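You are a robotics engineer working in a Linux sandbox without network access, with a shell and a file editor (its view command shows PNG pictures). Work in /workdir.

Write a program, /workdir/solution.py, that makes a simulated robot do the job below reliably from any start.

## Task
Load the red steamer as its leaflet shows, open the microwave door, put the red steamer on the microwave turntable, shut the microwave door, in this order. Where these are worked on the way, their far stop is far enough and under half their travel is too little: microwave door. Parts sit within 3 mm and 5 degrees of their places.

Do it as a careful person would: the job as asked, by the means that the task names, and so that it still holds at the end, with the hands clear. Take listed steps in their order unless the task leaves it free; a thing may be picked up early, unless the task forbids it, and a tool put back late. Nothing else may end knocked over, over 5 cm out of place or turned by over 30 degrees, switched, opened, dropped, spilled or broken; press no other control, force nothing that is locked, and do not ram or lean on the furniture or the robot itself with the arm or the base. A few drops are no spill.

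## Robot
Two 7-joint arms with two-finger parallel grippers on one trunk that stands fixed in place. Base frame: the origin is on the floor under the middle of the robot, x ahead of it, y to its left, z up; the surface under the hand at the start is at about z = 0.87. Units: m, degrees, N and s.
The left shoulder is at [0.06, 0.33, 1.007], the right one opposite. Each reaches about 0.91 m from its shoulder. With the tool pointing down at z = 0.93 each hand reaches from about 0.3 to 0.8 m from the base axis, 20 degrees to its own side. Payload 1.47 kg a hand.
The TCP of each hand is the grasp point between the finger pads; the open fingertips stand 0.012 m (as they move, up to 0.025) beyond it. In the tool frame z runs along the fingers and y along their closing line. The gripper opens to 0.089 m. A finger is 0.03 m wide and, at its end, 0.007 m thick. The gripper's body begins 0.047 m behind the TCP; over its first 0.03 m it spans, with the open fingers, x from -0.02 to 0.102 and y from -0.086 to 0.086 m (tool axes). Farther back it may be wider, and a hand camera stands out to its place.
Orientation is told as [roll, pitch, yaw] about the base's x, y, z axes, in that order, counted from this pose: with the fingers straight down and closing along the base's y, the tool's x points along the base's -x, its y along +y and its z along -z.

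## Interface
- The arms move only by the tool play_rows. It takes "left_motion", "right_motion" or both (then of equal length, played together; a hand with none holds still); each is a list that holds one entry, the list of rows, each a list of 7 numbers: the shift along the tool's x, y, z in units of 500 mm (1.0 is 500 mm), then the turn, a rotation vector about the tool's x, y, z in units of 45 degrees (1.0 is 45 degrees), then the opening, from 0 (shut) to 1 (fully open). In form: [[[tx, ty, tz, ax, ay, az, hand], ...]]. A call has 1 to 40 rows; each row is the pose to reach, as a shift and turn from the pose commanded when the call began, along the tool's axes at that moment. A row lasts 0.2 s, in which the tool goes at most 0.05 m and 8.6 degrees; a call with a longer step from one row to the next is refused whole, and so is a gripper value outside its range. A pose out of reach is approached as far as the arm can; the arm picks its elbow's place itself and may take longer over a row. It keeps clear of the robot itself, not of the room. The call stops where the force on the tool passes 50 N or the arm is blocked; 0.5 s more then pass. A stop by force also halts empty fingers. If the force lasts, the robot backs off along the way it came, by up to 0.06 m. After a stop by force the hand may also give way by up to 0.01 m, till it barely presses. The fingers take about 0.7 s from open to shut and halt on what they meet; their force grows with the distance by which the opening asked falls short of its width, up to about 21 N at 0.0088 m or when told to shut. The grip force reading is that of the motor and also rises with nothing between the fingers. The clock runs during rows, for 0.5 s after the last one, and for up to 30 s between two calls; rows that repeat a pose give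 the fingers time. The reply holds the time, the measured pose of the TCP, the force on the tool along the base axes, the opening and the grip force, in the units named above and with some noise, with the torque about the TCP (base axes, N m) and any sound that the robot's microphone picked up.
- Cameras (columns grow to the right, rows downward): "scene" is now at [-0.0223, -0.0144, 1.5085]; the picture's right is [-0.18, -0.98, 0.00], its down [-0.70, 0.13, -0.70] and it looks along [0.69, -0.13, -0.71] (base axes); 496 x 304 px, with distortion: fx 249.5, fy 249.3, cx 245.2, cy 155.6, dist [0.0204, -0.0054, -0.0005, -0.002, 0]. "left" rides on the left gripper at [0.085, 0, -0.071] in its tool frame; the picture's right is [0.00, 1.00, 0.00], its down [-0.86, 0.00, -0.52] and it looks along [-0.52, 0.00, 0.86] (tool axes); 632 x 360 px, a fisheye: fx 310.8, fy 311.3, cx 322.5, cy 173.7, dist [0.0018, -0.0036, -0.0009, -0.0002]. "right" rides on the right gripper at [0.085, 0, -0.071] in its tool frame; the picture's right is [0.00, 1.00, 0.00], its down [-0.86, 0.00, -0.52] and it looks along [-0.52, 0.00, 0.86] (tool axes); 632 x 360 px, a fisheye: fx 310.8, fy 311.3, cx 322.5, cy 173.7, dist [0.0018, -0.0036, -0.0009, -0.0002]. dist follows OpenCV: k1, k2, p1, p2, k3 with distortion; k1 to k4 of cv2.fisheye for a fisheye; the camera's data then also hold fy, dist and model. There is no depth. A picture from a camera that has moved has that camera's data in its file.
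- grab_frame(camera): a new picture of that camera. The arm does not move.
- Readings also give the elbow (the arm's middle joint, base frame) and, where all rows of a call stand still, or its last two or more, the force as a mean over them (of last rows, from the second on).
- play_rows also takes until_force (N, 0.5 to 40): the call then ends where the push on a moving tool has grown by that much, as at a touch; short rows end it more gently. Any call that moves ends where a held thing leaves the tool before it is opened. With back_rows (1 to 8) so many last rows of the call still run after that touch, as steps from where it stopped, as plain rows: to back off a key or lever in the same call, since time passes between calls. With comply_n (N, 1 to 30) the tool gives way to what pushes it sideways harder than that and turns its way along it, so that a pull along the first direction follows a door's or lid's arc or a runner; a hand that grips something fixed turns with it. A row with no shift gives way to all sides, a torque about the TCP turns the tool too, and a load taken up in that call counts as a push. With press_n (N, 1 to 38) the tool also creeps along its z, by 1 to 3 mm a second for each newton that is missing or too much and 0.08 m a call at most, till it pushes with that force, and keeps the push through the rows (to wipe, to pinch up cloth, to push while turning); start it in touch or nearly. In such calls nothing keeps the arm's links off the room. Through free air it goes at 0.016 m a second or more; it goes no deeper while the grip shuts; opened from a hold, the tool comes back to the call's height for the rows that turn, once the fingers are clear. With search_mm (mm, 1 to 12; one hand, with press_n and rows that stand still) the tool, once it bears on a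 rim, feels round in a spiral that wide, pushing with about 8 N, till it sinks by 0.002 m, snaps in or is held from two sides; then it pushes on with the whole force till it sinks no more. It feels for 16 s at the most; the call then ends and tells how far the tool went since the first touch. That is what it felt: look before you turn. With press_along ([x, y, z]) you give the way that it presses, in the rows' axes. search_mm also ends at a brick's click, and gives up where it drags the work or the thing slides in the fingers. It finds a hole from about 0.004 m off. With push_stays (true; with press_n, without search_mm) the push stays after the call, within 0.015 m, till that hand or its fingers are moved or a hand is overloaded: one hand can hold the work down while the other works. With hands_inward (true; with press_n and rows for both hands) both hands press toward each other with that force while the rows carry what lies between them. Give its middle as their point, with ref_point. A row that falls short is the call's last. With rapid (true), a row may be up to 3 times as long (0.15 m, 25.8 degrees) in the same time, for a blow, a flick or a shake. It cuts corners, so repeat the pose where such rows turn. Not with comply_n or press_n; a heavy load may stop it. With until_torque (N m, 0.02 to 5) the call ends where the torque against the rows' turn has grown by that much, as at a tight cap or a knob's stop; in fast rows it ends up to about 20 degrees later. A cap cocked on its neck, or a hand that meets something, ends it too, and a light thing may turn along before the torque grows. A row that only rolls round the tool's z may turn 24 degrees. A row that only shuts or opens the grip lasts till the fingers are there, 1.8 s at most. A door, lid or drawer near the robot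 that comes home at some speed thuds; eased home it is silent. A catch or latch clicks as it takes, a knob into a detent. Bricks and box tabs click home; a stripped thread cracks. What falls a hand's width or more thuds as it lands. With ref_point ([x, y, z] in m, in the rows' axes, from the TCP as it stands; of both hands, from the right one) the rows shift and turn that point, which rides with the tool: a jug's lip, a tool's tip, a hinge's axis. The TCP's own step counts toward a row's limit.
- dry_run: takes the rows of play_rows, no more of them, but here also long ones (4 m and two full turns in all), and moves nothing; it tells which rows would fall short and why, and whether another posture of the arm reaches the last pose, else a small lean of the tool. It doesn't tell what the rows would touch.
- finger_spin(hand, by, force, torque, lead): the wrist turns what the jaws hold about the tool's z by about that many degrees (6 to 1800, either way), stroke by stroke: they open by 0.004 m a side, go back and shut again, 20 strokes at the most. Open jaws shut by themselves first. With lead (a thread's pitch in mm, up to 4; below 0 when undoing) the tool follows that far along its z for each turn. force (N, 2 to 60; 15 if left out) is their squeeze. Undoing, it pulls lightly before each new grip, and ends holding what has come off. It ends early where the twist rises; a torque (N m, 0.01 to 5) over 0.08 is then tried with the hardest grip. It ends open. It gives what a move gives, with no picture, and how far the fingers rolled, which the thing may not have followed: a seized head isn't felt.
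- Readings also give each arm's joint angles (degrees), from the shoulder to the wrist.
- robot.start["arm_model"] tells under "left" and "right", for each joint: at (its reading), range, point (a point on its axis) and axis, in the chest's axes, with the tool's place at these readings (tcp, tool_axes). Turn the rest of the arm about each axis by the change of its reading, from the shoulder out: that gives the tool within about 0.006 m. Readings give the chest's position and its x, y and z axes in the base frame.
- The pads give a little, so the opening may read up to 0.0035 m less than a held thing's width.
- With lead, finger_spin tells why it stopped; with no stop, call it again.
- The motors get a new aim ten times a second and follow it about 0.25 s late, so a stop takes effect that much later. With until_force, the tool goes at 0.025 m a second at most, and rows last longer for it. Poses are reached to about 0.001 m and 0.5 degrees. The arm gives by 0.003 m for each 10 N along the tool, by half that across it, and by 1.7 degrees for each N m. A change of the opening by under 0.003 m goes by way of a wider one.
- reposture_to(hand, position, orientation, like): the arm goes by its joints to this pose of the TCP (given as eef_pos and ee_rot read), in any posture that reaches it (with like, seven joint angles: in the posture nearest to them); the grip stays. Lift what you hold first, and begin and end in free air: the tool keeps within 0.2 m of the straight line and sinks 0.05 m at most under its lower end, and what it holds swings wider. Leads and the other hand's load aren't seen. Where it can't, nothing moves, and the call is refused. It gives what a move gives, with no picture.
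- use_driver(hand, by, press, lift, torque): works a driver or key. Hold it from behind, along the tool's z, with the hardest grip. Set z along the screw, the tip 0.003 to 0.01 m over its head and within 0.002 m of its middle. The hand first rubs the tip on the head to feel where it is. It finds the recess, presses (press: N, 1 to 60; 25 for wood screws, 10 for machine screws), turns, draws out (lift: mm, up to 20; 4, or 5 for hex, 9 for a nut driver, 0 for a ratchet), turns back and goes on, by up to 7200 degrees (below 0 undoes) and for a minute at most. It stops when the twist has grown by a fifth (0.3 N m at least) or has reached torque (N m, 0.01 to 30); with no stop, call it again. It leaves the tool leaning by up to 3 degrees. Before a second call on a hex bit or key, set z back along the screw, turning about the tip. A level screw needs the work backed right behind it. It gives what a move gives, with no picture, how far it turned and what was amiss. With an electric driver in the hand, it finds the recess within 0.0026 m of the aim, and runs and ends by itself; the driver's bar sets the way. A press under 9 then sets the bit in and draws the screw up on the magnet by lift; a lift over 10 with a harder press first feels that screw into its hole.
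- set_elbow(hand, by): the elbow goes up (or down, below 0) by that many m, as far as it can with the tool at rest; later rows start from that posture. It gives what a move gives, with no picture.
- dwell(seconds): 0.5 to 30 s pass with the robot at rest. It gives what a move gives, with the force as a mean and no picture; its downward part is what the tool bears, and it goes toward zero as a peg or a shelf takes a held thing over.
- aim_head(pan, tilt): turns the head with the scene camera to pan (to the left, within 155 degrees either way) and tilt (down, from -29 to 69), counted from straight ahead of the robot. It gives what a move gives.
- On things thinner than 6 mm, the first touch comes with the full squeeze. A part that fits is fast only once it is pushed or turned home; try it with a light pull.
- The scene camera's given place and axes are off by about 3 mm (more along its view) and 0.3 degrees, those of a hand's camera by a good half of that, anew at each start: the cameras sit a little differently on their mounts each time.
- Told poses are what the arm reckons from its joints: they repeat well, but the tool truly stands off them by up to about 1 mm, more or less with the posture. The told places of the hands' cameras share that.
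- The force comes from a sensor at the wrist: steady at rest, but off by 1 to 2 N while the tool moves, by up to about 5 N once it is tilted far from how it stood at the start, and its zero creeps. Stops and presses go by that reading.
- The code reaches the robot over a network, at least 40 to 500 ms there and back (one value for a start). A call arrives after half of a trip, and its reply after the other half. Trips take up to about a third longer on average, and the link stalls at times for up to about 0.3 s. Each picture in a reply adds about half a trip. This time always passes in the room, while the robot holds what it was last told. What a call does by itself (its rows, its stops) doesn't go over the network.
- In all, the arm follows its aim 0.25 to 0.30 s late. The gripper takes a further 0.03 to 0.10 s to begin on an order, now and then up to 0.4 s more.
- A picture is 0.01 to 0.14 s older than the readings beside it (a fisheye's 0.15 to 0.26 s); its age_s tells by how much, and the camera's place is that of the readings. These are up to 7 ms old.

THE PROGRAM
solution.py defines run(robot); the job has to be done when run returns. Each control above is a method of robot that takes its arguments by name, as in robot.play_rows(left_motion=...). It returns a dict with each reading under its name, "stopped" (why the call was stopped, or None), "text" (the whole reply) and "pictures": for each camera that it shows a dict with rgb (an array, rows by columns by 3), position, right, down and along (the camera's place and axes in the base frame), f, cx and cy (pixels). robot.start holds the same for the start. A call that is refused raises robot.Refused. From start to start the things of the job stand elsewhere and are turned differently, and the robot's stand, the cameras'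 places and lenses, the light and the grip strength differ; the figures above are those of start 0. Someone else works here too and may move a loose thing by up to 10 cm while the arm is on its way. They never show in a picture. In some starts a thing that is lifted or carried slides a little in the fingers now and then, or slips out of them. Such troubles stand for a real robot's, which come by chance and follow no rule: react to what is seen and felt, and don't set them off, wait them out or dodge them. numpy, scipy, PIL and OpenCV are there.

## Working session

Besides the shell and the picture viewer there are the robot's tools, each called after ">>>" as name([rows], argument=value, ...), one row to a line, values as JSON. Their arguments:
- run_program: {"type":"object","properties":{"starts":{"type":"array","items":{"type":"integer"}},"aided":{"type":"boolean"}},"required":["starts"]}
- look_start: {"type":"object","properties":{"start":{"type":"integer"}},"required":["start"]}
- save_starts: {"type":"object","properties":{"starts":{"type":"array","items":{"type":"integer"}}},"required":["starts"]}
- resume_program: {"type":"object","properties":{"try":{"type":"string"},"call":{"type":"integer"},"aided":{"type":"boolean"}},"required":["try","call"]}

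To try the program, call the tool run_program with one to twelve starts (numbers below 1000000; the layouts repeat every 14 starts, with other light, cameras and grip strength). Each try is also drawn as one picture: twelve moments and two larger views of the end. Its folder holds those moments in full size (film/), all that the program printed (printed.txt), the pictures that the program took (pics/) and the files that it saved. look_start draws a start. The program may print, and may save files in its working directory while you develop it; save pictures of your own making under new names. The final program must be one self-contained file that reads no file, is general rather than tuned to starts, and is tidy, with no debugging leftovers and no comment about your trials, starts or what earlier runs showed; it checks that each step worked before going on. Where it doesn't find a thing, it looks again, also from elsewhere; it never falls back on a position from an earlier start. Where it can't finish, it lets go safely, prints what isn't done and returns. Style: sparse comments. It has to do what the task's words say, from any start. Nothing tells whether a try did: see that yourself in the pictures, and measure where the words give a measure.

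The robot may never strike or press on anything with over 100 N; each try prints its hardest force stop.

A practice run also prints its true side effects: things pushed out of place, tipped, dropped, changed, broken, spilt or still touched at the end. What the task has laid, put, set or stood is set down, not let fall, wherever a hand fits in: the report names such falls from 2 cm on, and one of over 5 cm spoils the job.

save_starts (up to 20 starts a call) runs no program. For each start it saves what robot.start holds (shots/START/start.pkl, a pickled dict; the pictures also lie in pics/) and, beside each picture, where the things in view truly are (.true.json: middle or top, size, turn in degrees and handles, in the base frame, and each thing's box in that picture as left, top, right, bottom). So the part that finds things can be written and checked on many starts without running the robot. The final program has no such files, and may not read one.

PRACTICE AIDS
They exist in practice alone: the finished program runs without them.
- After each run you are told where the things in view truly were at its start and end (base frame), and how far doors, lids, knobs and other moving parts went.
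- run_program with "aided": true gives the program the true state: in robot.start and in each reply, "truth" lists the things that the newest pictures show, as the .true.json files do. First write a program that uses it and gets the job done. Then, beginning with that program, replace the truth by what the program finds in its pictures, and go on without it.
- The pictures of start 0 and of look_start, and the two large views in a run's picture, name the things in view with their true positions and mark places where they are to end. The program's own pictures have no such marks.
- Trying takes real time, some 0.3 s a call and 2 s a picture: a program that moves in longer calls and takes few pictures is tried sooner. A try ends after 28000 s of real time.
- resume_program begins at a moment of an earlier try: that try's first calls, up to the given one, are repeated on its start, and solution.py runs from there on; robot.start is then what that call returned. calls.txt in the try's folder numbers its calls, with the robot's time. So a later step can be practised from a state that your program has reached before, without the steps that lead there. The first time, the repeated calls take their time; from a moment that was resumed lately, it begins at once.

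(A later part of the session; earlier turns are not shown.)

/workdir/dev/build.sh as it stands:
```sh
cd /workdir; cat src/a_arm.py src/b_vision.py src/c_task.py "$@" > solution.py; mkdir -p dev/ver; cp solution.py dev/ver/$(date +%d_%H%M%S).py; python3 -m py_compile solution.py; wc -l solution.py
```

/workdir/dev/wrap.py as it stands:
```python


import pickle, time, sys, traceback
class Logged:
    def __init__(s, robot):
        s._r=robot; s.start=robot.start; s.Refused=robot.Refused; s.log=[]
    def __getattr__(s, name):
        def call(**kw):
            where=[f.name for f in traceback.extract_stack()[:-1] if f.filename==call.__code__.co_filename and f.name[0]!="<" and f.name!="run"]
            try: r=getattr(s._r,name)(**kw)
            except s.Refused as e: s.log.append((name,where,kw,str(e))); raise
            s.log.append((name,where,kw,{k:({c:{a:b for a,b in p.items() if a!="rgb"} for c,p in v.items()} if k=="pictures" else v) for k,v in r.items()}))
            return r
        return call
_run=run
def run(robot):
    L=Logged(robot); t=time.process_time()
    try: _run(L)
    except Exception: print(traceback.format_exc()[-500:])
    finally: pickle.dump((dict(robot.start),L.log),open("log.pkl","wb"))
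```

```bash
cd /workdir && cat src/c_task.py
```

```text
# ---------------------------------------------------------------- handling

class Thing:
    def __init__(self, kind, pose):
        self.kind, self.pose = kind, pose

    @property
    def middle(self):
        return self.pose[0] + self.pose[1][:, 2] * self.kind.height / 2

    @property
    def yaw(self):
        return heading(self.pose[1][:, 0])

    @property
    def upright(self):
        return self.pose[1][2, 2] > 0.8

    @property
    def radius(self):
        return self.kind.width / 2 if self.kind.solids else HALF

    def overlaps(self, other):
        return norm((self.middle - other.middle)[:2]) < 0.8 * (self.radius + other.radius)

    def blocks(self):
        p, top = self.middle, self.middle[2] + self.kind.height / 2
        if self.kind.solids:
            return [post(p, self.radius, 0, top) if self.upright else post(p, 1.4 * self.radius, 0, p[2] + self.radius)]
        if self.kind is LID:
            return [block(p, (HALF, HALF), 0, top + 0.002, self.yaw), post(p, LID.width / 2, 0, top + 0.02)]
        walls = [block(p + WALL * unit(a), (HALF - WALL, HALF), 0, top, a) for a in self.yaw + np.arange(4) * 90]
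        return walls + [block(p - 0.092 * unit(self.yaw), (0.022, 0.016), top - 0.024, top, self.yaw)] * (self.kind is BASE)

    def balls(self):
        if self.kind.solids:
            return np.array([(0, 0, self.kind.height / 2, 1.1 * self.radius)])
        spots = list(itertools.product((-0.053, -0.018, 0.018, 0.053), repeat=2)) + [(-0.095, 0)] * (self.kind is BASE)
        return np.array([(x, y, 0.018, 0.022) for x, y in spots])


def twins(kind, pose):
    """The poses in which a thing looks the same."""
    same = [(pose[0], pose[1] @ turn(a * UP)) for a in range(0, 360, 15 if kind.solids else 360 if kind is BASE else 90)]
    return same + [compose(twin, (kind.height * UP, DOWN)) for twin in same if kind is CORN]


def holds(kind, upright):
    """Ways to hold a thing: a cost, and the tool's pose in the thing's frame."""
    def hold(tips, yaw, lean, depth=0.0):
        return backed((tips, down(yaw, lean, yaw)), tip_length(kind.width) - depth)

    if not upright and kind is DUMPLING:
        return [(0, hold(height * UP, 0, lean, 0.0085)) for height, lean in ((0.02, 60), (0.011, 90), (0.011, -90), (0.011, -115))]
    if not upright:
        return [(0, hold(0.02 * UP, 0, lean, depth)) for lean, depth in ((60, 0.0035), (90, 0.008), (-90, 0.008))]
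    ways = []
    for lean in (0, 12, 24, 36):
        if kind is PLUG or (kind is DUMPLING and lean):
            sites = [(lean / 3000 * unit(0), 0)]
        elif kind.solids:
            sites = [(offset * unit(0), 0) for offset in (-0.004, 0.004)]
        elif kind is LID:
            sites = [(0 * UP, yaw) for yaw in (0, 30, 60)]
        else:
            sites = [(WALL * unit(wall), wall + side) for wall in ((0, 90, -90) if kind is BASE else (0,)) for side in (90, -90)]
        ways += [(lean * 4e-4, hold(site + (kind.tips + 0.013 * np.sin(np.radians(lean))) * UP, yaw, lean)) for site, yaw in sites]
    return ways


def nest(layer):
    return layer.pose[0] + (layer.kind.height - NEST) * UP, turn(layer.yaw * UP)


def seats(basket):
    return [(basket.pose[0] + SEAT * unit(a) + FLOOR * UP, turn(a * UP)) for a in basket.yaw + 45 + np.arange(4) * 90]


def with_handle(pose, views):
    """The pose of a red square turned to suit its handle; None where it has none."""
    patch = np.array([[(x, y + k, 0.026) for x in (-0.106, -0.098, -0.09) for k in (-0.007, 0.007)] for y in (-0.04, 0, 0.04)])
    for _, R in twins(LID, pose):
        rgb = np.concatenate([view.sample(pose[0] + patch @ R.T) for view in views], 1)
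        one_side, middle, other_side = colour_mask(BASE, rgb).sum(1) / (np.isfinite(rgb[..., 0]).sum(1) + 0.5)
        if middle - min(one_side, other_side) > 0.5:
            return pose[0], R
    return None


def spot(kinds, views, centre, half, z, least):
    """Where the views show things of these kinds standing at about the height z: (score, thing)."""
    hits = []
    for kind in kinds:
        for score, pose in (spot_rounds if kind.solids else spot_squares)(kind, views, centre, half, z):
            pose = with_handle(pose, views) if kind is BASE else pose
            if pose and score > least:
                hits.append((score + 0.2 * (kind is BASE), Thing(kind, pose)))
    return hits


def surest(hits):
    """The best of the hits that can all be true together."""
    found = []
    for _, thing in sorted(hits, key=lambda hit: -hit[0]):
        if thing.kind is PLUG and any(other.kind is CORN and thing.overlaps(other) for _, other in hits):
            continue  # the pale core of a cob
        if not any(thing.overlaps(other) or (other.kind is thing.kind and not thing.kind.solids) for other in found):
            found.append(thing)
    return found


def pleated(view, foot):
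    """Whether a dumpling shows the twelve pleats of its top."""
    rings = np.array([foot + r * unit(np.arange(0, 360, 4.0)) + z * UP for r, z in ((0.009, 0.027), (0.011, 0.026), (0.013, 0.024))])
    ripples = np.abs(np.fft.rfft(np.log(view.sample(rings).mean(-1) + 10).mean(0)))
    return not norm(ripples[10:15]) < max(0.45, 0.62 * norm(ripples[5:10]))


def tumbled(dumpling, view):
    """The best fit of a dumpling at the tilts at which it can rest, by its outline and the rim of its flat underside."""
    def model(eye):
        points, normals = silhouette(DUMPLING, eye)
        out = unit(np.arange(0, 360 if eye[2] < -0.2 * norm(eye) else 0, 8.0))
        rim, across, _ = straight_edges(0.0138 * out, out, np.cross(UP, out), None)(eye)
        return np.r_[points, rim], np.r_[normals, across], None

    turns = [turn(tilt * unit(az)) for tilt in (97, 131, 158) for az in range(0, 360, 30)]
    poses = [backed((dumpling.middle + 0.001 * UP, R), DUMPLING.height / 2) for R in turns]
    fits = [fit(model, pose, [view], (0.003, 0.003, 0), (0, 0, 12), (0.003, 0.002), swell=0.0002, contrast=3) for pose in poses]
    return max(fits, key=lambda found: found[1])


def refine(thing, view):
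    """Fits a thing closely; gives the share of its outline that agrees."""
    model = edge_model(thing.kind)
    if thing.kind.solids:
        swing = 0, 0, 0 if thing.upright else 10
        thing.pose, share = fit(model, thing.pose, [view], (0.003, 0.003, 0), swing, (0.003, 0.002), swell=0.0002)
        if thing.kind is DUMPLING and share > 0.4 and not pleated(view, thing.pose[0]):
            thing.pose, share = tumbled(thing, view)
    else:
        pose = fit(model, thing.pose, [view], (0.005, 0.005, 0.002), (0, 0, 3), (0.005, 0.003))[0]
        thing.pose, share = fit(model, pose, [view], 0.003, 1.5, (0.003, 0.002))
    return share


def perforated(view, centre):
    """Whether the steam holes of a basket's floor show at a place."""
    grey = cv2.GaussianBlur(np.log(Plan([view], centre, 0.013, centre[2], 0.0005).rgb.mean(-1) + 10), (0, 0), 1.2)
    lines = np.ones((11, 1)), np.ones((1, 11)), np.eye(8), np.eye(8)[::-1]
    dots = np.min([ndimage.black_tophat(grey, footprint=line) for line in lines], 0)
    return np.percentile(dots[8:-8, 8:-8], 95) > 0.05


def locate(kinds, view, centre, half, z, guesses=()):
    """The things that one close picture shows, fitted."""
    least, credit = (1.25, 0.45) if kinds[0].solids else (1.05, 0.35)
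    hits = spot(kinds, [view], centre, half, z, 0.25) + [(credit, Thing(t.kind, t.pose)) for t in guesses]
    shares = [refine(thing, view) for _, thing in hits]
    return surest([(score + 2 * share, thing) for (score, thing), share in zip(hits, shares) if share > 0.7 and score + share > least])


# ---------------------------------------------------------------- the job

# Keep-out zones in the microwave's frame (x, y, z ranges): counter, side counter, tall cabinet,
# microwave, wall cupboard, its handles, and the strips of counter with other things on them.
ZONES = np.array([(-0.19, 0.6, -1.5, 0.55, 0, COUNTER), (-0.435, -0.1, -1.5, -0.204, 0, COUNTER), (-0.195, 0.6, 0.49, 1.2, 0, 2),
                  (-0.008, 0.4, -0.103, 0.416, 0, 1.185), (-0.025, 0.6, -0.4, 0.55, 1.395, 2.2), (-0.075, 0, -0.045, 0.075, 1.41, 2.2),
                  (0.225, 0.6, -0.5, 0, 0, 0.93), (0.255, 0.6, -0.5, 0, 0, 1.15),
                  (-0.115, -0.022, -0.6, -0.44, 0, 0.97), (-0.105, 0.6, -1.5, -0.58, 0, 0.97), (-0.03, 0.2, -0.6, -0.47, 0, 0.895),
                  (0.15, 0.6, -1.5, -0.48, 0, 1.15), (-0.1, 0.6, -1.5, -0.9, 0, 1.15)])
SURVEY = [(-0.1, -0.12), (0.05, -0.22), (0.05, -0.42), (-0.11, -0.42), (-0.11, -0.26), (-0.27, -0.33), (-0.27, -0.58), (-0.27, -0.82)]
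SIGHT = np.array([-0.517, 0.0, 0.856])
HOOK = np.array([0.0, -0.048, 0.0125])
HANDLE = np.array([-0.097, 0.0, 0.017])
BORE = 0.016
ENTRY = 15
# The fingertips' way in the microwave: distance from the turntable's middle, height over it, step.
STROKE = [(0.182, 0.037, 0.02), (0.145, 0.036, 0.002), (0.13, 0.03, 0.002), (0.12, 0.026, 0.002), (0.114, 0.026, 0.002),
          (0.14, 0.042, 0.005), (0.22, 0.052, 0.02), (0.31, 0.052, 0.02)]
ROUNDS = (CORN, DUMPLING, PLUG)


class Job:
    def __init__(self, robot):
        self.robot = robot
        self.left, self.right = Arm(robot, "left", self.room), Arm(robot, "right", self.room)
        self.left.other, self.right.other = self.right, self.left
        self.offsets = {camera: np.zeros(6) for camera in ("scene", "left", "right")}
        self.oven = self.site = self.held = self.grasp = None
        self.door, self.jolted = 0.0, False
        self.loose, self.stack, self.homes = [], [], {}

    def point(self, x, y, z):
        return self.oven[0] + self.oven[1] @ (x, y, z)

    @property
    def top(self):
        return [t for t in self.stack if not t.kind.solids][-1]

    def door_frame(self, angle):
        R = turn(-angle * UP)
        return compose(self.oven, (HINGE - R @ HINGE, R))

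    def room(self, without=()):
        yaw = heading(self.oven[1][:, 0])
        blocks = [block(self.point((x0 + x1) / 2, (y0 + y1) / 2, 0), ((x1 - x0) / 2, (y1 - y0) / 2), z0, z1, yaw)
                  for x0, x1, y0, y1, z0, z1 in ZONES]
        p, R = self.door_frame(self.door)
        blocks.append(block(p + R @ (0.02, 0.205, 0), (0.02, 0.205), 0.9, DOOR_TOP, yaw - self.door))
        return blocks + [b for t in self.loose + self.stack if t not in (self.held, *without) for b in t.blocks()]

    # ------------------------------------------------------------ looking

    def view(self, camera, picture=None):
        picture = picture or self.robot.grab_frame(camera=camera)["pictures"][camera]
        hidden = [group for arm in (self.left, self.right) if camera in (arm.side, "scene") for group in arm.covers(camera)]
        return View(picture, self.offsets[camera], hidden)

    def look(self, point, distance=0.2, around=0, leans=(31, 18, 45, 60)):
        """A picture of a point from the right hand; `around` turns the camera from the far side of the hand."""
        arm = self.right
        yaws = heading(point - arm.chain.shoulder) + around + np.array([0, -25, 25, -50, 50, -80, 80])
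        for extra, lean, yaw in itertools.product((0, 0.06), leans, yaws):
            R = down(yaw, lean, yaw)
            pose = point - R @ (EYE + (distance + extra) * SIGHT), R
            if hand_gaps([pose], SPAN, self.room())[0] > 0.012 and arm.plan([pose]):
                arm.travel(pose)
                if arm.opening < SPAN:
                    arm.grip(SPAN)
                return self.view("right")
        raise Trouble(f"no view of {np.round(point, 2)}")

    def park(self, arm):
        side = np.sign(arm.chain.shoulder[1])
        arm.travel((np.array([0.26, 0.32, 1.39]), down(-30)) if side > 0 else (np.array([0.33, -0.6, 1.2]), down(-40)))

    def find_microwave(self):
        views = [self.view(camera, picture) for camera, picture in self.robot.start["pictures"].items()]
        for pan in (10, 35, -15, None):
            score, pose = spot_microwave(views)
            if score > 0.2:
                self.oven, share = fit(face_model(FACE), pose, views, (0.02, 0.02, 0), (0, 0, 1), (0.02, 0.012, 0.008), tolerance=0.004)
                if share > 0.45:
                    return
            if pan is not None:
                self.robot.aim_head(pan=pan, tilt=35)
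                self.left.move(self.left.p + (0, 0.04, 0.01), down(-10, 45, -10))
                views = [self.view("scene"), self.view("left")]
        raise Trouble("the microwave is not seen")

    def measure_microwave(self):
        for distance in (0.24, 0.28, 0.21):
            views = [self.look(self.point(0, y, z), distance, around, (85, 70))
                     for y, z, around in ((0.22, 1.03, -25), (0.01, 1.08, -45), (0.01, 0.99, -10))]
            pose, share = fit(face_model(FACE), self.oven, views, (0.01, 0.01, 0), (0, 0, 2), (0.012, 0.006, 0.003, 0.002))
            if share > 0.45:
                self.oven = pose
                return
        raise Trouble("the microwave's face is not seen clearly")

    def measure_edge(self):
        """Finds the stack's site, where the handle stands out over the side counter's edge and fingers fit above and below it."""
        model = face_model(np.array([(x, 0, 0, 0, 1, 0, 1, 0, 0, 0.1, 0.1, 0.1) for x in np.arange(-0.09, 0.09, 0.003)]))
        guess = self.point(-0.3, ZONES[1, 3], COUNTER), self.oven[1]
        for around in (0, -60, 60):
            view = self.look(guess[0] - 0.03 * guess[1][:, 1], 0.24, around)
            edge, share = fit(model, guess, [view], (0, 0.05, 0), (0, 0, 3), (0.035, 0.012, 0.004), tolerance=0.0015)
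            if share > 0.7:
                self.site = compose(edge, (np.array([-0.015, -0.063, 0.0]), turn(-90 * UP)))
                return
        raise Trouble("the counter's edge is not seen")

    def calibrate(self):
        """Finds how the right camera sits on its mount, from views all round the base."""
        for _ in range(3):
            base = self.find(BASE)[0]
            views = [self.look(base.middle, distance, around) for distance, around in ((0.2, -110), (0.26, -55), (0.2, 0), (0.26, 55), (0.2, 110))]
            model, saved = edge_model(BASE), self.offsets["right"].copy()
            pose = at(base.pose[0], COUNTER), turn(base.yaw * UP)
            pose = fit(model, pose, views, (0.005, 0.005, 0), (0, 0, 3), (0.008, 0.004, 0.002, 0.002), calibrate=True)[0]
            if min(fit(model, pose, [view], 0, 0, (0.002,))[1] for view in views) > 0.7:
                return
            self.offsets["right"][:] = saved
        raise Trouble("the views of the base don't agree")

    def is_loose(self, thing):
        """Whether a thing stands on the working part of the counter, apart from the stack."""
        zones, under, above = self.room()[:len(ZONES)], *(np.array([[*thing.middle[:2], z, 0]]) for z in (0.5, COUNTER + 0.04))
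        return clearance(under, zones[:2]) < 0 < clearance(above, zones[2:]) and not any(map(thing.overlaps, self.stack[:1]))

    def survey(self, around=0):
< truncated lines 295-505 >
...UP, 0.2, around)
            for seen in locate([thing.kind], view, thing.pose[0], 0.2, thing.pose[0][2], [thing]):
                p, R = thing.pose = seen.pose
                if abs(p[2] - place[0][2]) + HALF * norm(R[:2, 2]) < 0.003:
                    thing.pose = at(p, place[0][2]), turn(thing.yaw * UP)
                    return True, view
        return False, view

    def add_layer(self, kind):
        for _ in range(7):
            if self.top.kind is BASE and not self.on_site(self.top, 0.008):
                self.loose.append(self.stack.pop())
                self.place_base()
            self.clear_site(0.055)
            thing, view = self.find(kind)
            self.homes[kind], place = thing.pose, nest(self.top)
            if self.transfer(thing, view, [place], self.top):
                for next_place in (place, self.homes[kind]):
                    seated, view = self.sits(thing, place)
                    if seated:
                        self.loose.remove(thing)
                        self.stack.append(thing)
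                        return
                    self.transfer(thing, view, [next_place])
            self.recheck()
        raise Trouble(f"the {kind.name} doesn't sit on the stack")

    def fill(self, kind):
        basket = self.top
        for _ in range(14):
            view = self.recheck()
            free = seats(basket)
            inside = locate([kind], view, basket.pose[0], 0.085, free[0][0][2], [Thing(kind, seat) for seat in free])
            inside = [t for t in inside if np.abs((t.middle - basket.middle) @ basket.pose[1]).max() < 0.055]
            inside = [t for t in inside if kind is CORN or not perforated(view, t.middle)]
            self.stack[self.stack.index(basket) + 1:] = inside
            astray = []
            for thing in inside:
                others = [seat for seat in free if norm(seat[0] - thing.pose[0]) > 0.0022 or not thing.upright]
                astray += [thing] * (len(others) == len(free))
                free = others
            if not free:
                return
            thing, view = (astray[0], view) if astray else self.find(kind)
            if astray:
                free = [min(free, key=lambda seat: norm(seat[0] - thing.middle))]
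            if self.transfer(thing, view, free, basket):
                self.loose = [t for t in self.loose if t is not thing]
            elif thing not in self.loose and self.is_loose(thing):
                self.loose.insert(0, thing)
        raise Trouble(f"the {kind.name} doesn't sit in the {basket.kind.name}")

    def add_plug(self):
        arm, lid = self.right, self.top
        for _ in range(8):
            for seen in locate([PLUG], self.recheck(), lid.pose[0], 0.04, lid.pose[0][2] + BORE):
                if seen.upright and norm((seen.middle - lid.middle)[:2]) < 0.003:
                    self.stack.append(seen)
                    if "snap" not in arm.sounds.rpartition("pop")[2]:
                        self.press_home(seen)
                    return
            thing, view = self.find(PLUG)
            if self.transfer(thing, view, [raised(lid.pose, BORE)], lid):
                self.loose.remove(thing)
        raise Trouble("the plug doesn't go into the lid")

    def press_home(self, plug):
        arm = self.right
        seated = plug.pose[0] + (PLUG.height + tip_length(0)) * UP, down(0)
        arm.grip(0)
        arm.travel(raised(seated, 0.03), seated)
        arm.sounds = ""
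        met = arm.touch(seated[0] - 0.01 * UP, 12)
        proud = arm.p[2] - seated[0][2]
        arm.move(*raised(seated, 0.05))
        if not met or (proud > 0.003 and "snap" not in arm.sounds):
            raise Trouble("the plug doesn't go home")

    def reload(self):
        """Opens the steamer again after a jolt, seats the food that has shifted, and closes it."""
        for _ in range(6):
            layer = self.top
            if layer.kind is GREEN:
                for _, step in self.filling():
                    step()
                self.jolted = False
                return
            if self.transfer(layer, self.recheck(), [self.homes[layer.kind]]):
                del self.stack[self.stack.index(layer):]
                self.loose.insert(0, layer)
        raise Trouble(f"the {self.top.kind.name} doesn't come off the stack")

    # ------------------------------------------------------------ the microwave

    def see_door(self, *cameras):
        """Measures the angle of a door that is less than half open; gives 90 where it isn't seen there."""
        views, angles = [self.view(camera) for camera in ("scene", *cameras)], np.arange(0, 45, 1.0)
        shares = [fit(face_model(DOOR), self.door_frame(a), views, 0, 0, (0.008,), tolerance=0.004)[1] for a in angles]
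        return angles[np.argmax(shares)] if max(shares) > 0.5 else 90

    def hook(self, dip, depth, angle=0.0, aside=0.0):
        """The open hand with one finger reaching slantwise into the door's grip pocket."""
        R = level(-36, dip)
        return compose(self.door_frame(angle), backed((POCKET + (0, aside, 0) - R @ HOOK, R), -depth))

    def unlatch(self):
        """Pulls the door ajar with whichever arm reaches its pocket best."""
        paths = {dip: [self.hook(dip, *stop) for stop in ((-0.08, 0), (0.021, 0), (0.021, 18), (-0.05, 18))] for dip in (0, 10, 20)}
        ways = [(merit - dip / 1000, arm, dip) for arm in (self.left, self.right) for dip in paths for merit, _ in arm.plan(paths[dip])]
        if not ways:
            raise Trouble("neither arm reaches the door")
        _, arm, dip = max(ways, key=lambda way: way[0])
        arm.travel((at(arm.p, 1.2), arm.R))
        for aside in (0, 0.002, -0.002, 0.004, -0.004):
            arm.grip(SPAN)
            arm.travel(*paths[dip])
            arm.settle(*self.hook(dip, -0.02, 0, aside))
            goal = self.hook(dip, 0.021, 0, aside)
            arm.touch(goal[0], 5, 0.002)
            depth = 0.021 + (arm.p - goal[0]) @ goal[1][:, 2]
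            if depth > 0.014:
                arm.play([self.hook(dip, depth, angle, aside - 0.002) for angle in np.linspace(0.5, 18, 36)])
            arm.move(*backed(arm.pose, 0.07), step=0.004)
            self.door = self.see_door(arm.side)
            if 12 < self.door < 45:
                return
            if 2 < self.door < 45:
                self.shut_door()
            self.door = 0.0
        raise Trouble("the door doesn't come open")

    def push_door(self, end, force=6):
        """Swings the door with a fingertip laid against its top edge, the last part gently."""
        arm, way, clear = self.left, np.sign(end - self.door), DOOR_TOP + 0.032
        start, lead = (self.door, 0.06) if way > 0 else (min(self.door + 3, 100), -0.04)

        def finger(angle, gap=0.0, z=DOOR_TOP - 0.023):
            lean, radius = (np.interp(angle, (20, 85), ends) for ends in ((45, 0), (0.28, 0.32)))
            tip = HINGE + radius * unit(-90 - angle) + (lead + way * gap) * unit(-angle) + z * UP
            return compose(self.oven, backed((tip, down(-0.8 * angle, lean, -0.8 * angle)), tip_length(0)))

        arm.grip(0)
        arm.travel(finger(start, 0.015, clear), *map(finger, np.linspace(start, end, 3)))
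        if arm.touch(finger(start, 0.015)[0], 5, 0.005):
            arm.move(*finger(start, 0.015, clear))
            raise Trouble("the finger doesn't get past the door's top edge")
        arm.move(*finger(start), step=0.004)
        if arm.play([finger(angle) for angle in np.linspace(start, end - 10 * way, 30)]):
            arm.play([finger(angle) for angle in np.linspace(end - 10 * way, end, 40)], until_force=force)
        tip = (arm.p + tip_length(0) * arm.R[:, 2] - self.point(*HINGE)) @ self.oven[1]
        self.door = np.clip(wrap(-90 - heading(tip)) + np.degrees(np.arcsin(lead / norm(tip[:2]))), 0, 100)
        arm.move(*finger(self.door, 0.02), step=0.01)
        arm.move(*finger(self.door, 0.02, clear))

    def open_door(self):
        self.park(self.right)
        self.robot.aim_head(pan=float(heading(self.point(0, 0.2, 0))), tilt=40)
        if self.door < 12:
            fit(face_model(FACE), self.oven, [self.view("scene")], 0, 0, (0.014, 0.008, 0.008), calibrate=True, tolerance=0.004)
            self.unlatch()
        self.park(self.right)
        if self.door < 45:
            self.push_door(55)
        self.push_door(103)
        self.park(self.left)
        if min(self.door, self.see_door()) < 85:
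            raise Trouble("the door isn't wide open")

    def shut_door(self):
        self.park(self.right)
        if self.door > 60:
            self.push_door(50)
        for force in (16, 22, 28):
            self.left.sounds = ""
            self.push_door(-6, force)
            self.park(self.left)
            self.door = self.see_door()
            if self.door <= (2 if "click" in self.left.sounds else 0):
                return
            if self.door > 45:
                break
        raise Trouble("the door isn't seen shut")

    def in_oven(self, r, z, dip):
        """The tool lying on its side, pointing at the turntable's middle from r away and z above."""
        return compose(self.oven, (TURNTABLE - r * unit(ENTRY) + z * UP, level(ENTRY, dip, 90)))

    def has_handle(self):
        """A steamer that sags forces the fingers apart."""
        return abs(self.right.width - 0.021) < 0.0018

    def leave_handle(self):
        """Sets the steamer down where it is and draws the fingers off its handle."""
        arm = self.right
        if arm.width > arm.opening + 0.01:
            arm.touch(arm.p - 0.026 * UP, 4)
            arm.grip(0.024)
        arm.grip(0.032)
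        arm.move(*backed(arm.pose, 0.055), step=0.005)

    def slide_home(self):
        """Slides a stack that has been moved back to the counter's edge, by the sides of its handle."""
        arm = self.right
        hold = backed((np.array([-0.099, 0.0, 0.012]), down(180, 25, 0)), tip_length(0.031))
        grasp, goal = compose(self.stack[0].pose, hold), compose(self.site, hold)
        self.clear_site(0.055)
        arm.grip(0.047)
        arm.travel(backed(grasp, 0.06), grasp, goal, backed(goal, 0.06))
        if not arm.touch(grasp[0], 4, 0.004):
            arm.grip(0)
            arm.play(between(grasp, goal, 0.002, 1) + [goal], until_force=20)
            arm.grip(0.047)
        arm.move(*backed(arm.pose, 0.06), step=0.008)

    def take_handle(self, onward):
        """Takes the handle between the fingers from above and below; gives the tool's pose."""
        arm = self.right
        for _ in range(5):
            self.recheck()
            if not self.on_site(self.stack[0], 0.012):
                self.slide_home()
                continue
            grasp = compose(self.stack[0].pose, (HANDLE, level(0, 0, 90)))
            ready = backed(grasp, 0.07)
            arm.grip(0.05)
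            arm.travel(raised(ready, 0.12), ready, grasp, raised(grasp, 0.106), *onward)
            if arm.settle(*ready) and not arm.touch(grasp[0], 5, 0.004):
                arm.grip(0)
                if self.has_handle():
                    return grasp
            self.leave_handle()
            arm.move(*raised(ready, 0.12))
        raise Trouble("the steamer's handle doesn't come between the fingers")

    def carry_in(self):
        """Carries the steamer in as far as the hand goes, and tilts it as it will rest there, on the turntable's rim."""
        arm = self.right
        onward = [self.in_oven(r, 0.045, dip) for r, dip in ((0.36, -1), (0.24, -1), (0.1545, 6.6))]
        if self.jolted:
            self.reload()
        grasp = self.take_handle(onward)
        path = [raised(grasp, 0.02), raised(grasp, 0.106), *onward]
        for k, step in enumerate((0.002, 0.01, 0.015, 0.01, 0.006)):
            if not (arm.move(*path[k], step=step, swing=3) and self.has_handle()):
                self.jolted = True
                for pose in reversed(path[:k]):
                    arm.move(*pose, step=0.006, swing=3)
                self.leave_handle()
                raise Trouble("the steamer doesn't get into the microwave")
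        self.leave_handle()
        self.stack = []

    def centre_steamer(self):
        """Pushes the steamer by the end of its handle off the turntable's rim to its middle."""
        arm = self.right
        stroke = [backed(self.in_oven(r, z, 8), tip_length(0)) for r, z, _ in STROKE]
        arm.grip(0)
        if norm(arm.p - stroke[0][0]) > 0.05:
            arm.travel(stroke[-1], *stroke[:5])
        for _ in range(2):
            for pose, (_, _, step) in zip(stroke, STROKE):
                arm.move(*pose, step=step)
            middle = compose(self.oven, (TURNTABLE, turn(ENTRY * UP)))
            pose, share = fit(face_model(GREEN_BAND), middle, [self.view("right")], (0.01, 0.01, 0.003), (1, 1, 5), (0.02, 0.01, 0.005), tolerance=0.003)
            if share > 0.6 and norm(pose[0] - middle[0]) < 0.025:
                return
        raise Trouble("the steamer isn't seen in the middle of the turntable")

    def stand_back(self):
        """Sets down what is held and takes the hands away, as far as that can be done."""
        for action in [self.put_back] * bool(self.held) + [lambda: self.park(self.right), lambda: self.park(self.left)]:
            with contextlib.suppress(Trouble, self.robot.Refused):
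                action()

    def prepare(self):
        self.find_microwave()
        self.park(self.left)
        self.survey()
        self.calibrate()
        self.measure_microwave()
        self.measure_edge()

    def attempt(self, step):
        """Does a step, a second time from a fresh posture if need be; gives what stopped it."""
        for _ in range(2):
            try:
                step()
                return None
            except (Trouble, self.robot.Refused) as error:
                trouble = error
                self.stand_back()
        return trouble

    def filling(self):
        return [("put the corn in", lambda: self.fill(CORN)), ("put the white basket on", lambda: self.add_layer(WHITE)),
                ("put the dumplings in", lambda: self.fill(DUMPLING)), ("put the lid on", lambda: self.add_layer(LID)),
                ("push the vent plug in", self.add_plug)]

    def steps(self):
        return [("find the things", self.prepare), ("set the base ready", self.place_base),
                ("put the green basket on", lambda: self.add_layer(GREEN)), *self.filling(),
                ("open the door", self.open_door), ("put the steamer in", self.carry_in),
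                ("centre it on the turntable", self.centre_steamer), ("shut the door", self.shut_door)]


def run(robot):
    job = Job(robot)
    steps = job.steps()
    for k, (_, step) in enumerate(steps):
        trouble = job.attempt(step)
        if trouble:
            print(f"Stopped: {trouble}. Not done: {', '.join(name for name, _ in steps[k:])}.")
            return
    print("Done.")
```

```bash
cd /workdir && sh dev/build.sh dev/wrap.py && sed -n 290,510p src/c_task.py
```

```text
1505 solution.py
        """Whether a thing stands on the working part of the counter, apart from the stack."""
        zones, under, above = self.room()[:len(ZONES)], *(np.array([[*thing.middle[:2], z, 0]]) for z in (0.5, COUNTER + 0.04))
        return clearance(under, zones[:2]) < 0 < clearance(above, zones[2:]) and not any(map(thing.overlaps, self.stack[:1]))

    def survey(self, around=0):
        views = [self.look(self.point(x, y, COUNTER), 0.31, around) for x, y in SURVEY]
        kinds = [kind for kind in (BASE, GREEN, WHITE, LID) if all(layer.kind is not kind for layer in self.stack)]
        squares = surest(spot(kinds, views, self.point(-0.2, -0.6, 0), (0.3, 0.55), COUNTER + 0.002, 0.28))
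        rounds = surest(spot(ROUNDS, views, self.point(-0.09, -0.27, 0), (0.35, 0.35), COUNTER + 0.002, 0.34))
        self.loose = [t for t in squares + rounds if self.is_loose(t) and not any(t is not s and t.overlaps(s) for s in squares)]

    def examine(self, thing, around):
        """Looks closely where a thing was; gives the thing as it is now, with the picture."""
        kind, centre = thing.kind, thing.middle
        view = self.look(centre + kind.height / 2 * UP, 0.17 if kind.solids else 0.21, around)
        self.loose.remove(thing)
        kinds, half, guesses = (ROUNDS, 0.14, []) if kind.solids else ([kind], 0.2, [thing])
        seen = [t for t in locate(kinds, view, centre, half, COUNTER + 0.002, guesses) if self.is_loose(t)]
        self.loose = seen + [t for t in self.loose if not any(t.overlaps(s) and t.radius < 2 * s.radius for s in seen)]
        return next((t for t in seen if t.kind is kind and norm(t.middle - centre) < 0.03), None), view

    def find(self, kind):
        for around in (0, -50, 50):
            for _ in range(8):
                known = [t for t in self.loose if t.kind is kind]
                if not known:
                    break
                thing, view = self.examine(known[0], around)
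                if thing:
                    return thing, view
            self.survey(around)
        raise Trouble(f"no {kind.name} is found")

    def recheck(self):
        """Looks at the stack's top layer, wherever the stack is now; gives the picture."""
        layer = self.top
        for distance, around in ((0.2, 0), (0.3, 0), (0.2, -60), (0.2, 60)):
            view = self.look(layer.pose[0] + layer.kind.height * UP, distance, around)
            for seen in locate([layer.kind], view, layer.pose[0], 0.22, layer.pose[0][2], [layer]):
                shift = at(seen.pose[0] - layer.pose[0], 0)
                R = turn(wrap(seen.yaw - layer.yaw, 360 if layer.kind is BASE else 90) * UP)
                motion = compose((layer.pose[0] + shift, R @ layer.pose[1]), inverse(layer.pose))
                for thing in self.stack:
                    thing.pose = compose(motion, thing.pose)
                if norm(shift) < 0.02 and distance < 0.25:
                    return view
        raise Trouble(f"the {layer.kind.name} is not seen on the stack")

    # ------------------------------------------------------------ picking and placing

    def choose(self, thing, places):
        """The hold that suits both the thing's place and one of the new places, with the tool's poses there."""
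        arm, kind, blocks = self.right, thing.kind, self.room([thing])
        blocks[:2] = [b - 0.008 * np.eye(8)[2] for b in blocks[:2]]

        def ranked(poses, hold, spare, enough):
            tools = [compose(twin, hold) for pose in poses for twin in twins(kind, pose)]
            tools = [(p, R) for p, R in tools if abs(R[2, 1]) < 0.12 and R[2, 2] < -0.4]
            gaps = np.min([hand_gaps([backed(tool, by) for tool in tools], kind.width + spare, blocks) for by in (0, 0.03, 0.06)], 0) if tools else []
            twists = [abs(wrap(heading(R[:, 1]) + 90 - heading(p - arm.chain.shoulder))) for p, R in tools]
            return sorted(((min(gap, enough) - 1e-5 * twist, tool) for gap, twist, tool in zip(gaps, twists, tools) if gap > 0.001),
                          key=lambda option: -option[0])

        def reachable(options):
            for merit, tool in options[:16]:
                for ease, _ in arm.plan([backed(tool, 0.06), tool, raised(tool, 0.075)]):
                    return merit + 0.3 * min(ease - 0.08, 0), tool
            return -1, None

        best = -0.5, None
        for cost, hold in holds(kind, thing.upright):
            grasps, releases = ranked([thing.pose], hold, 0.014, 0.008), ranked(places, hold, 0.006, 0.008)
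            if grasps and releases and grasps[0][0] + releases[0][0] - cost > best[0]:
                (first, grasp), (second, release) = reachable(grasps), reachable(releases)
                if first + second - cost > best[0]:
                    best = first + second - cost, (grasp, release)
        return best[1]

    def pick(self, thing, view, grasp):
        """Takes a thing after a last look; tells whether it is in the hand."""
        arm, kind, model = self.right, thing.kind, edge_model(thing.kind)
        arm.grip(kind.width + 0.014)
        arm.travel(backed(grasp, 0.06), grasp, raised(grasp, 0.075))
        arm.settle(*backed(grasp, 0.06))
        near, hold = self.view("right"), compose(inverse(thing.pose), grasp)
        pose = fit(model, thing.pose, [view, near], 0.003, 0, (0.003, 0.002), swell=0.0002)[0]
        share = fit(model, pose, [near], 0, 0, (0.002,), contrast=1.5 if TINT[kind] else 4.5)[1]
        if share < (0.42 if kind.solids else 0.55) or norm((pose[0] - thing.pose[0])[:2]) > 0.003:
            return False
        thing.pose, grasp = pose, compose(pose, hold)
        arm.touch(grasp[0], 4, 0.004)
        if norm(arm.p - grasp[0]) < 0.003 and arm.settle(*grasp):
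            arm.grip(kind.squeeze)
            if self.holding(kind) and arm.squeeze > 0.3:
                self.held, self.grasp, arm.load = thing, grasp, moved(thing.balls(), *inverse(hold))
                return True
        arm.grip(kind.width + 0.014)
        arm.move(*backed(grasp, 0.06), step=0.012)
        return False

    def holding(self, kind):
        """What the opening tells. It can't tell of a dumpling, which the next look into the basket accounts for."""
        return kind is DUMPLING or max(0.001, kind.width - 0.004) < self.right.width < kind.width + 0.004

    def lower(self, release):
        """Brings the held thing down till it stands, which is early if it has slid in the fingers; tells whether it does."""
        arm, p, soft = self.right, release[0], self.held.kind is DUMPLING
        arm.settle(at(p, arm.p[2]), release[1])
        force, beyond = (3.5, 0.002) if soft else (6, 0.006)
        met = arm.touch(p + 0.014 * UP, force, 0.004) or arm.touch(p - beyond * UP, force)
        return (met or soft) and arm.p[2] < p[2] + 0.022 and self.holding(self.held.kind)

    def insert(self, release):
        """Feels for the hollow that takes the held thing. A high touch all round means that it has slid in the fingers."""
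        arm, (p, R) = self.right, release
        deep = p[2] + 0.0025
        for nudge in [0 * UP, *(0.002 * unit(np.array([0, 120, 240, 60, 180, 300])))]:
            arm.sounds = ""
            if not self.lower((p + nudge, R)):
                return False
            if "snap" in arm.sounds or arm.p[2] < deep:
                return True
            if not nudge.any():
                deep = max(deep, arm.p[2] - 0.002)
            arm.move(arm.p + 0.007 * UP)
        return self.lower(release) and (self.held.kind is not PLUG or arm.p[2] < p[2] + 0.009)

    def still_there(self, layer, lookout):
        if norm(self.right.p - lookout[0]) > 0.01:
            self.right.move(*lookout, step=0.02)
        return fit(edge_model(layer.kind), layer.pose, [self.view("right")], 0.001, 0, (0.003, 0.002))[1] > 0.5

    def put(self, release, support=None):
        """Sets the held thing down, after a look past it to see that the layer which is to bear it is still there."""
        arm, kind = self.right, self.held.kind
        above = raised(release, 0.075)
        asides = [0.1 * self.site[1][:, 0], -0.06 * at(above[1][:, 0], 0)] if support and not kind.solids else [0]
        lookouts = [(above[0] + aside, above[1]) for aside in asides]
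        arm.move(*raised(arm.pose, 0.07), step=0.012)
        if self.holding(kind):
            arm.travel(*lookouts, above, release, backed(release, 0.06))
        if not self.holding(kind) or (support and not any(self.still_there(support, lookout) for lookout in lookouts)):
            return False
        if not (arm.move(*above, step=0.02) and arm.move(*raised(release, 0.06 if kind in (CORN, DUMPLING) else 0.035))):
            return False
        return self.insert(release) if support and kind in (CORN, PLUG) else self.lower(release)

    def put_back(self):
        if self.holding(self.held.kind):
            self.put(self.grasp)
        self.let_go()

    def let_go(self):
        arm = self.right
        arm.grip(self.held.kind.width + 0.006)
        arm.move(*backed(arm.pose, 0.06), step=0.008)
        self.held, arm.load = None, EMPTY

    def transfer(self, thing, view, places, support=None):
        """Moves a thing to one of the places; tells whether it was set down there."""
        choice = self.choose(thing, places)
        direct = choice is not None
        for spare in self.spare_places(thing):
            choice = choice or self.choose(thing, spare)
        if not choice:
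            raise Trouble(f"the hand can't get at the {thing.kind.name}")
        grasp, release = choice
        if not self.pick(thing, view, grasp):
            return False
        if not self.put(release, support if direct else None):
            self.put_back()
            return False
        thing.pose = compose(release, compose(inverse(self.grasp), thing.pose))
        self.let_go()
        return direct

    def spare_places(self, thing):
        """Poses on the free counter before the microwave from which a thing is easy to take: upright ones, then lying ones."""
        blocks = self.room([thing])[2:]
        spots = [self.point(-0.11, y, COUNTER) for y in (-0.08, -0.04, 0, 0.04)]
        p = max(spots, key=lambda p: min(clearance(np.array([[*p, 0]]), blocks), 0.1))
        lying = [turn(a * UP) @ turn(90 * unit(90)) for a in range(0, 360, 30) if thing.kind.solids]
        lying = [(p + thing.radius * UP - R[:, 2] * thing.kind.height / 2, R) for R in lying if abs(R[0, 2]) < 0.1]
        return [(p, np.eye(3))], lying

    # ------------------------------------------------------------ loading

    def clear_site(self, gap):
        """Moves aside small things that stand too close to the stack's site."""
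        for _ in range(6):
            close = [t for t in self.loose if t.kind.solids and np.abs((t.middle - self.site[0]) @ self.site[1]).max() < HALF + t.radius + gap]
            if not close:
                return
            thing, view = self.examine(close[0], 0)
            if thing:
                self.transfer(thing, view, [])

    def on_site(self, base, tolerance):
        return norm((base.pose[0] - self.site[0])[:2]) < tolerance and norm(base.pose[1][:2, 0] - self.site[1][:2, 0]) * HALF < tolerance

    def place_base(self):
        self.clear_site(0.01)
        for _ in range(7):
            base, view = self.find(BASE)
            if self.on_site(base, 0.004):
                base.pose = at(base.pose[0], COUNTER), turn(base.yaw * UP)
                self.loose.remove(base)
                self.stack.append(base)
                return
            self.transfer(base, view, [self.site])
        raise Trouble("the base doesn't stay at the counter's edge")

    def sits(self, thing, place):
        """Looks whether a square part lies level and low on the stack; gives that and the last picture."""
        for around in (0, -60, 60):
            view = self.look(thing.pose[0] + thing.kind.height * UP, 0.2, around)
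            for seen in locate([thing.kind], view, thing.pose[0], 0.2, thing.pose[0][2], [thing]):
                p, R = thing.pose = seen.pose
                if abs(p[2] - place[0][2]) + HALF * norm(R[:2, 2]) < 0.003:
                    thing.pose = at(p, place[0][2]), turn(thing.yaw * UP)
                    return True, view
```

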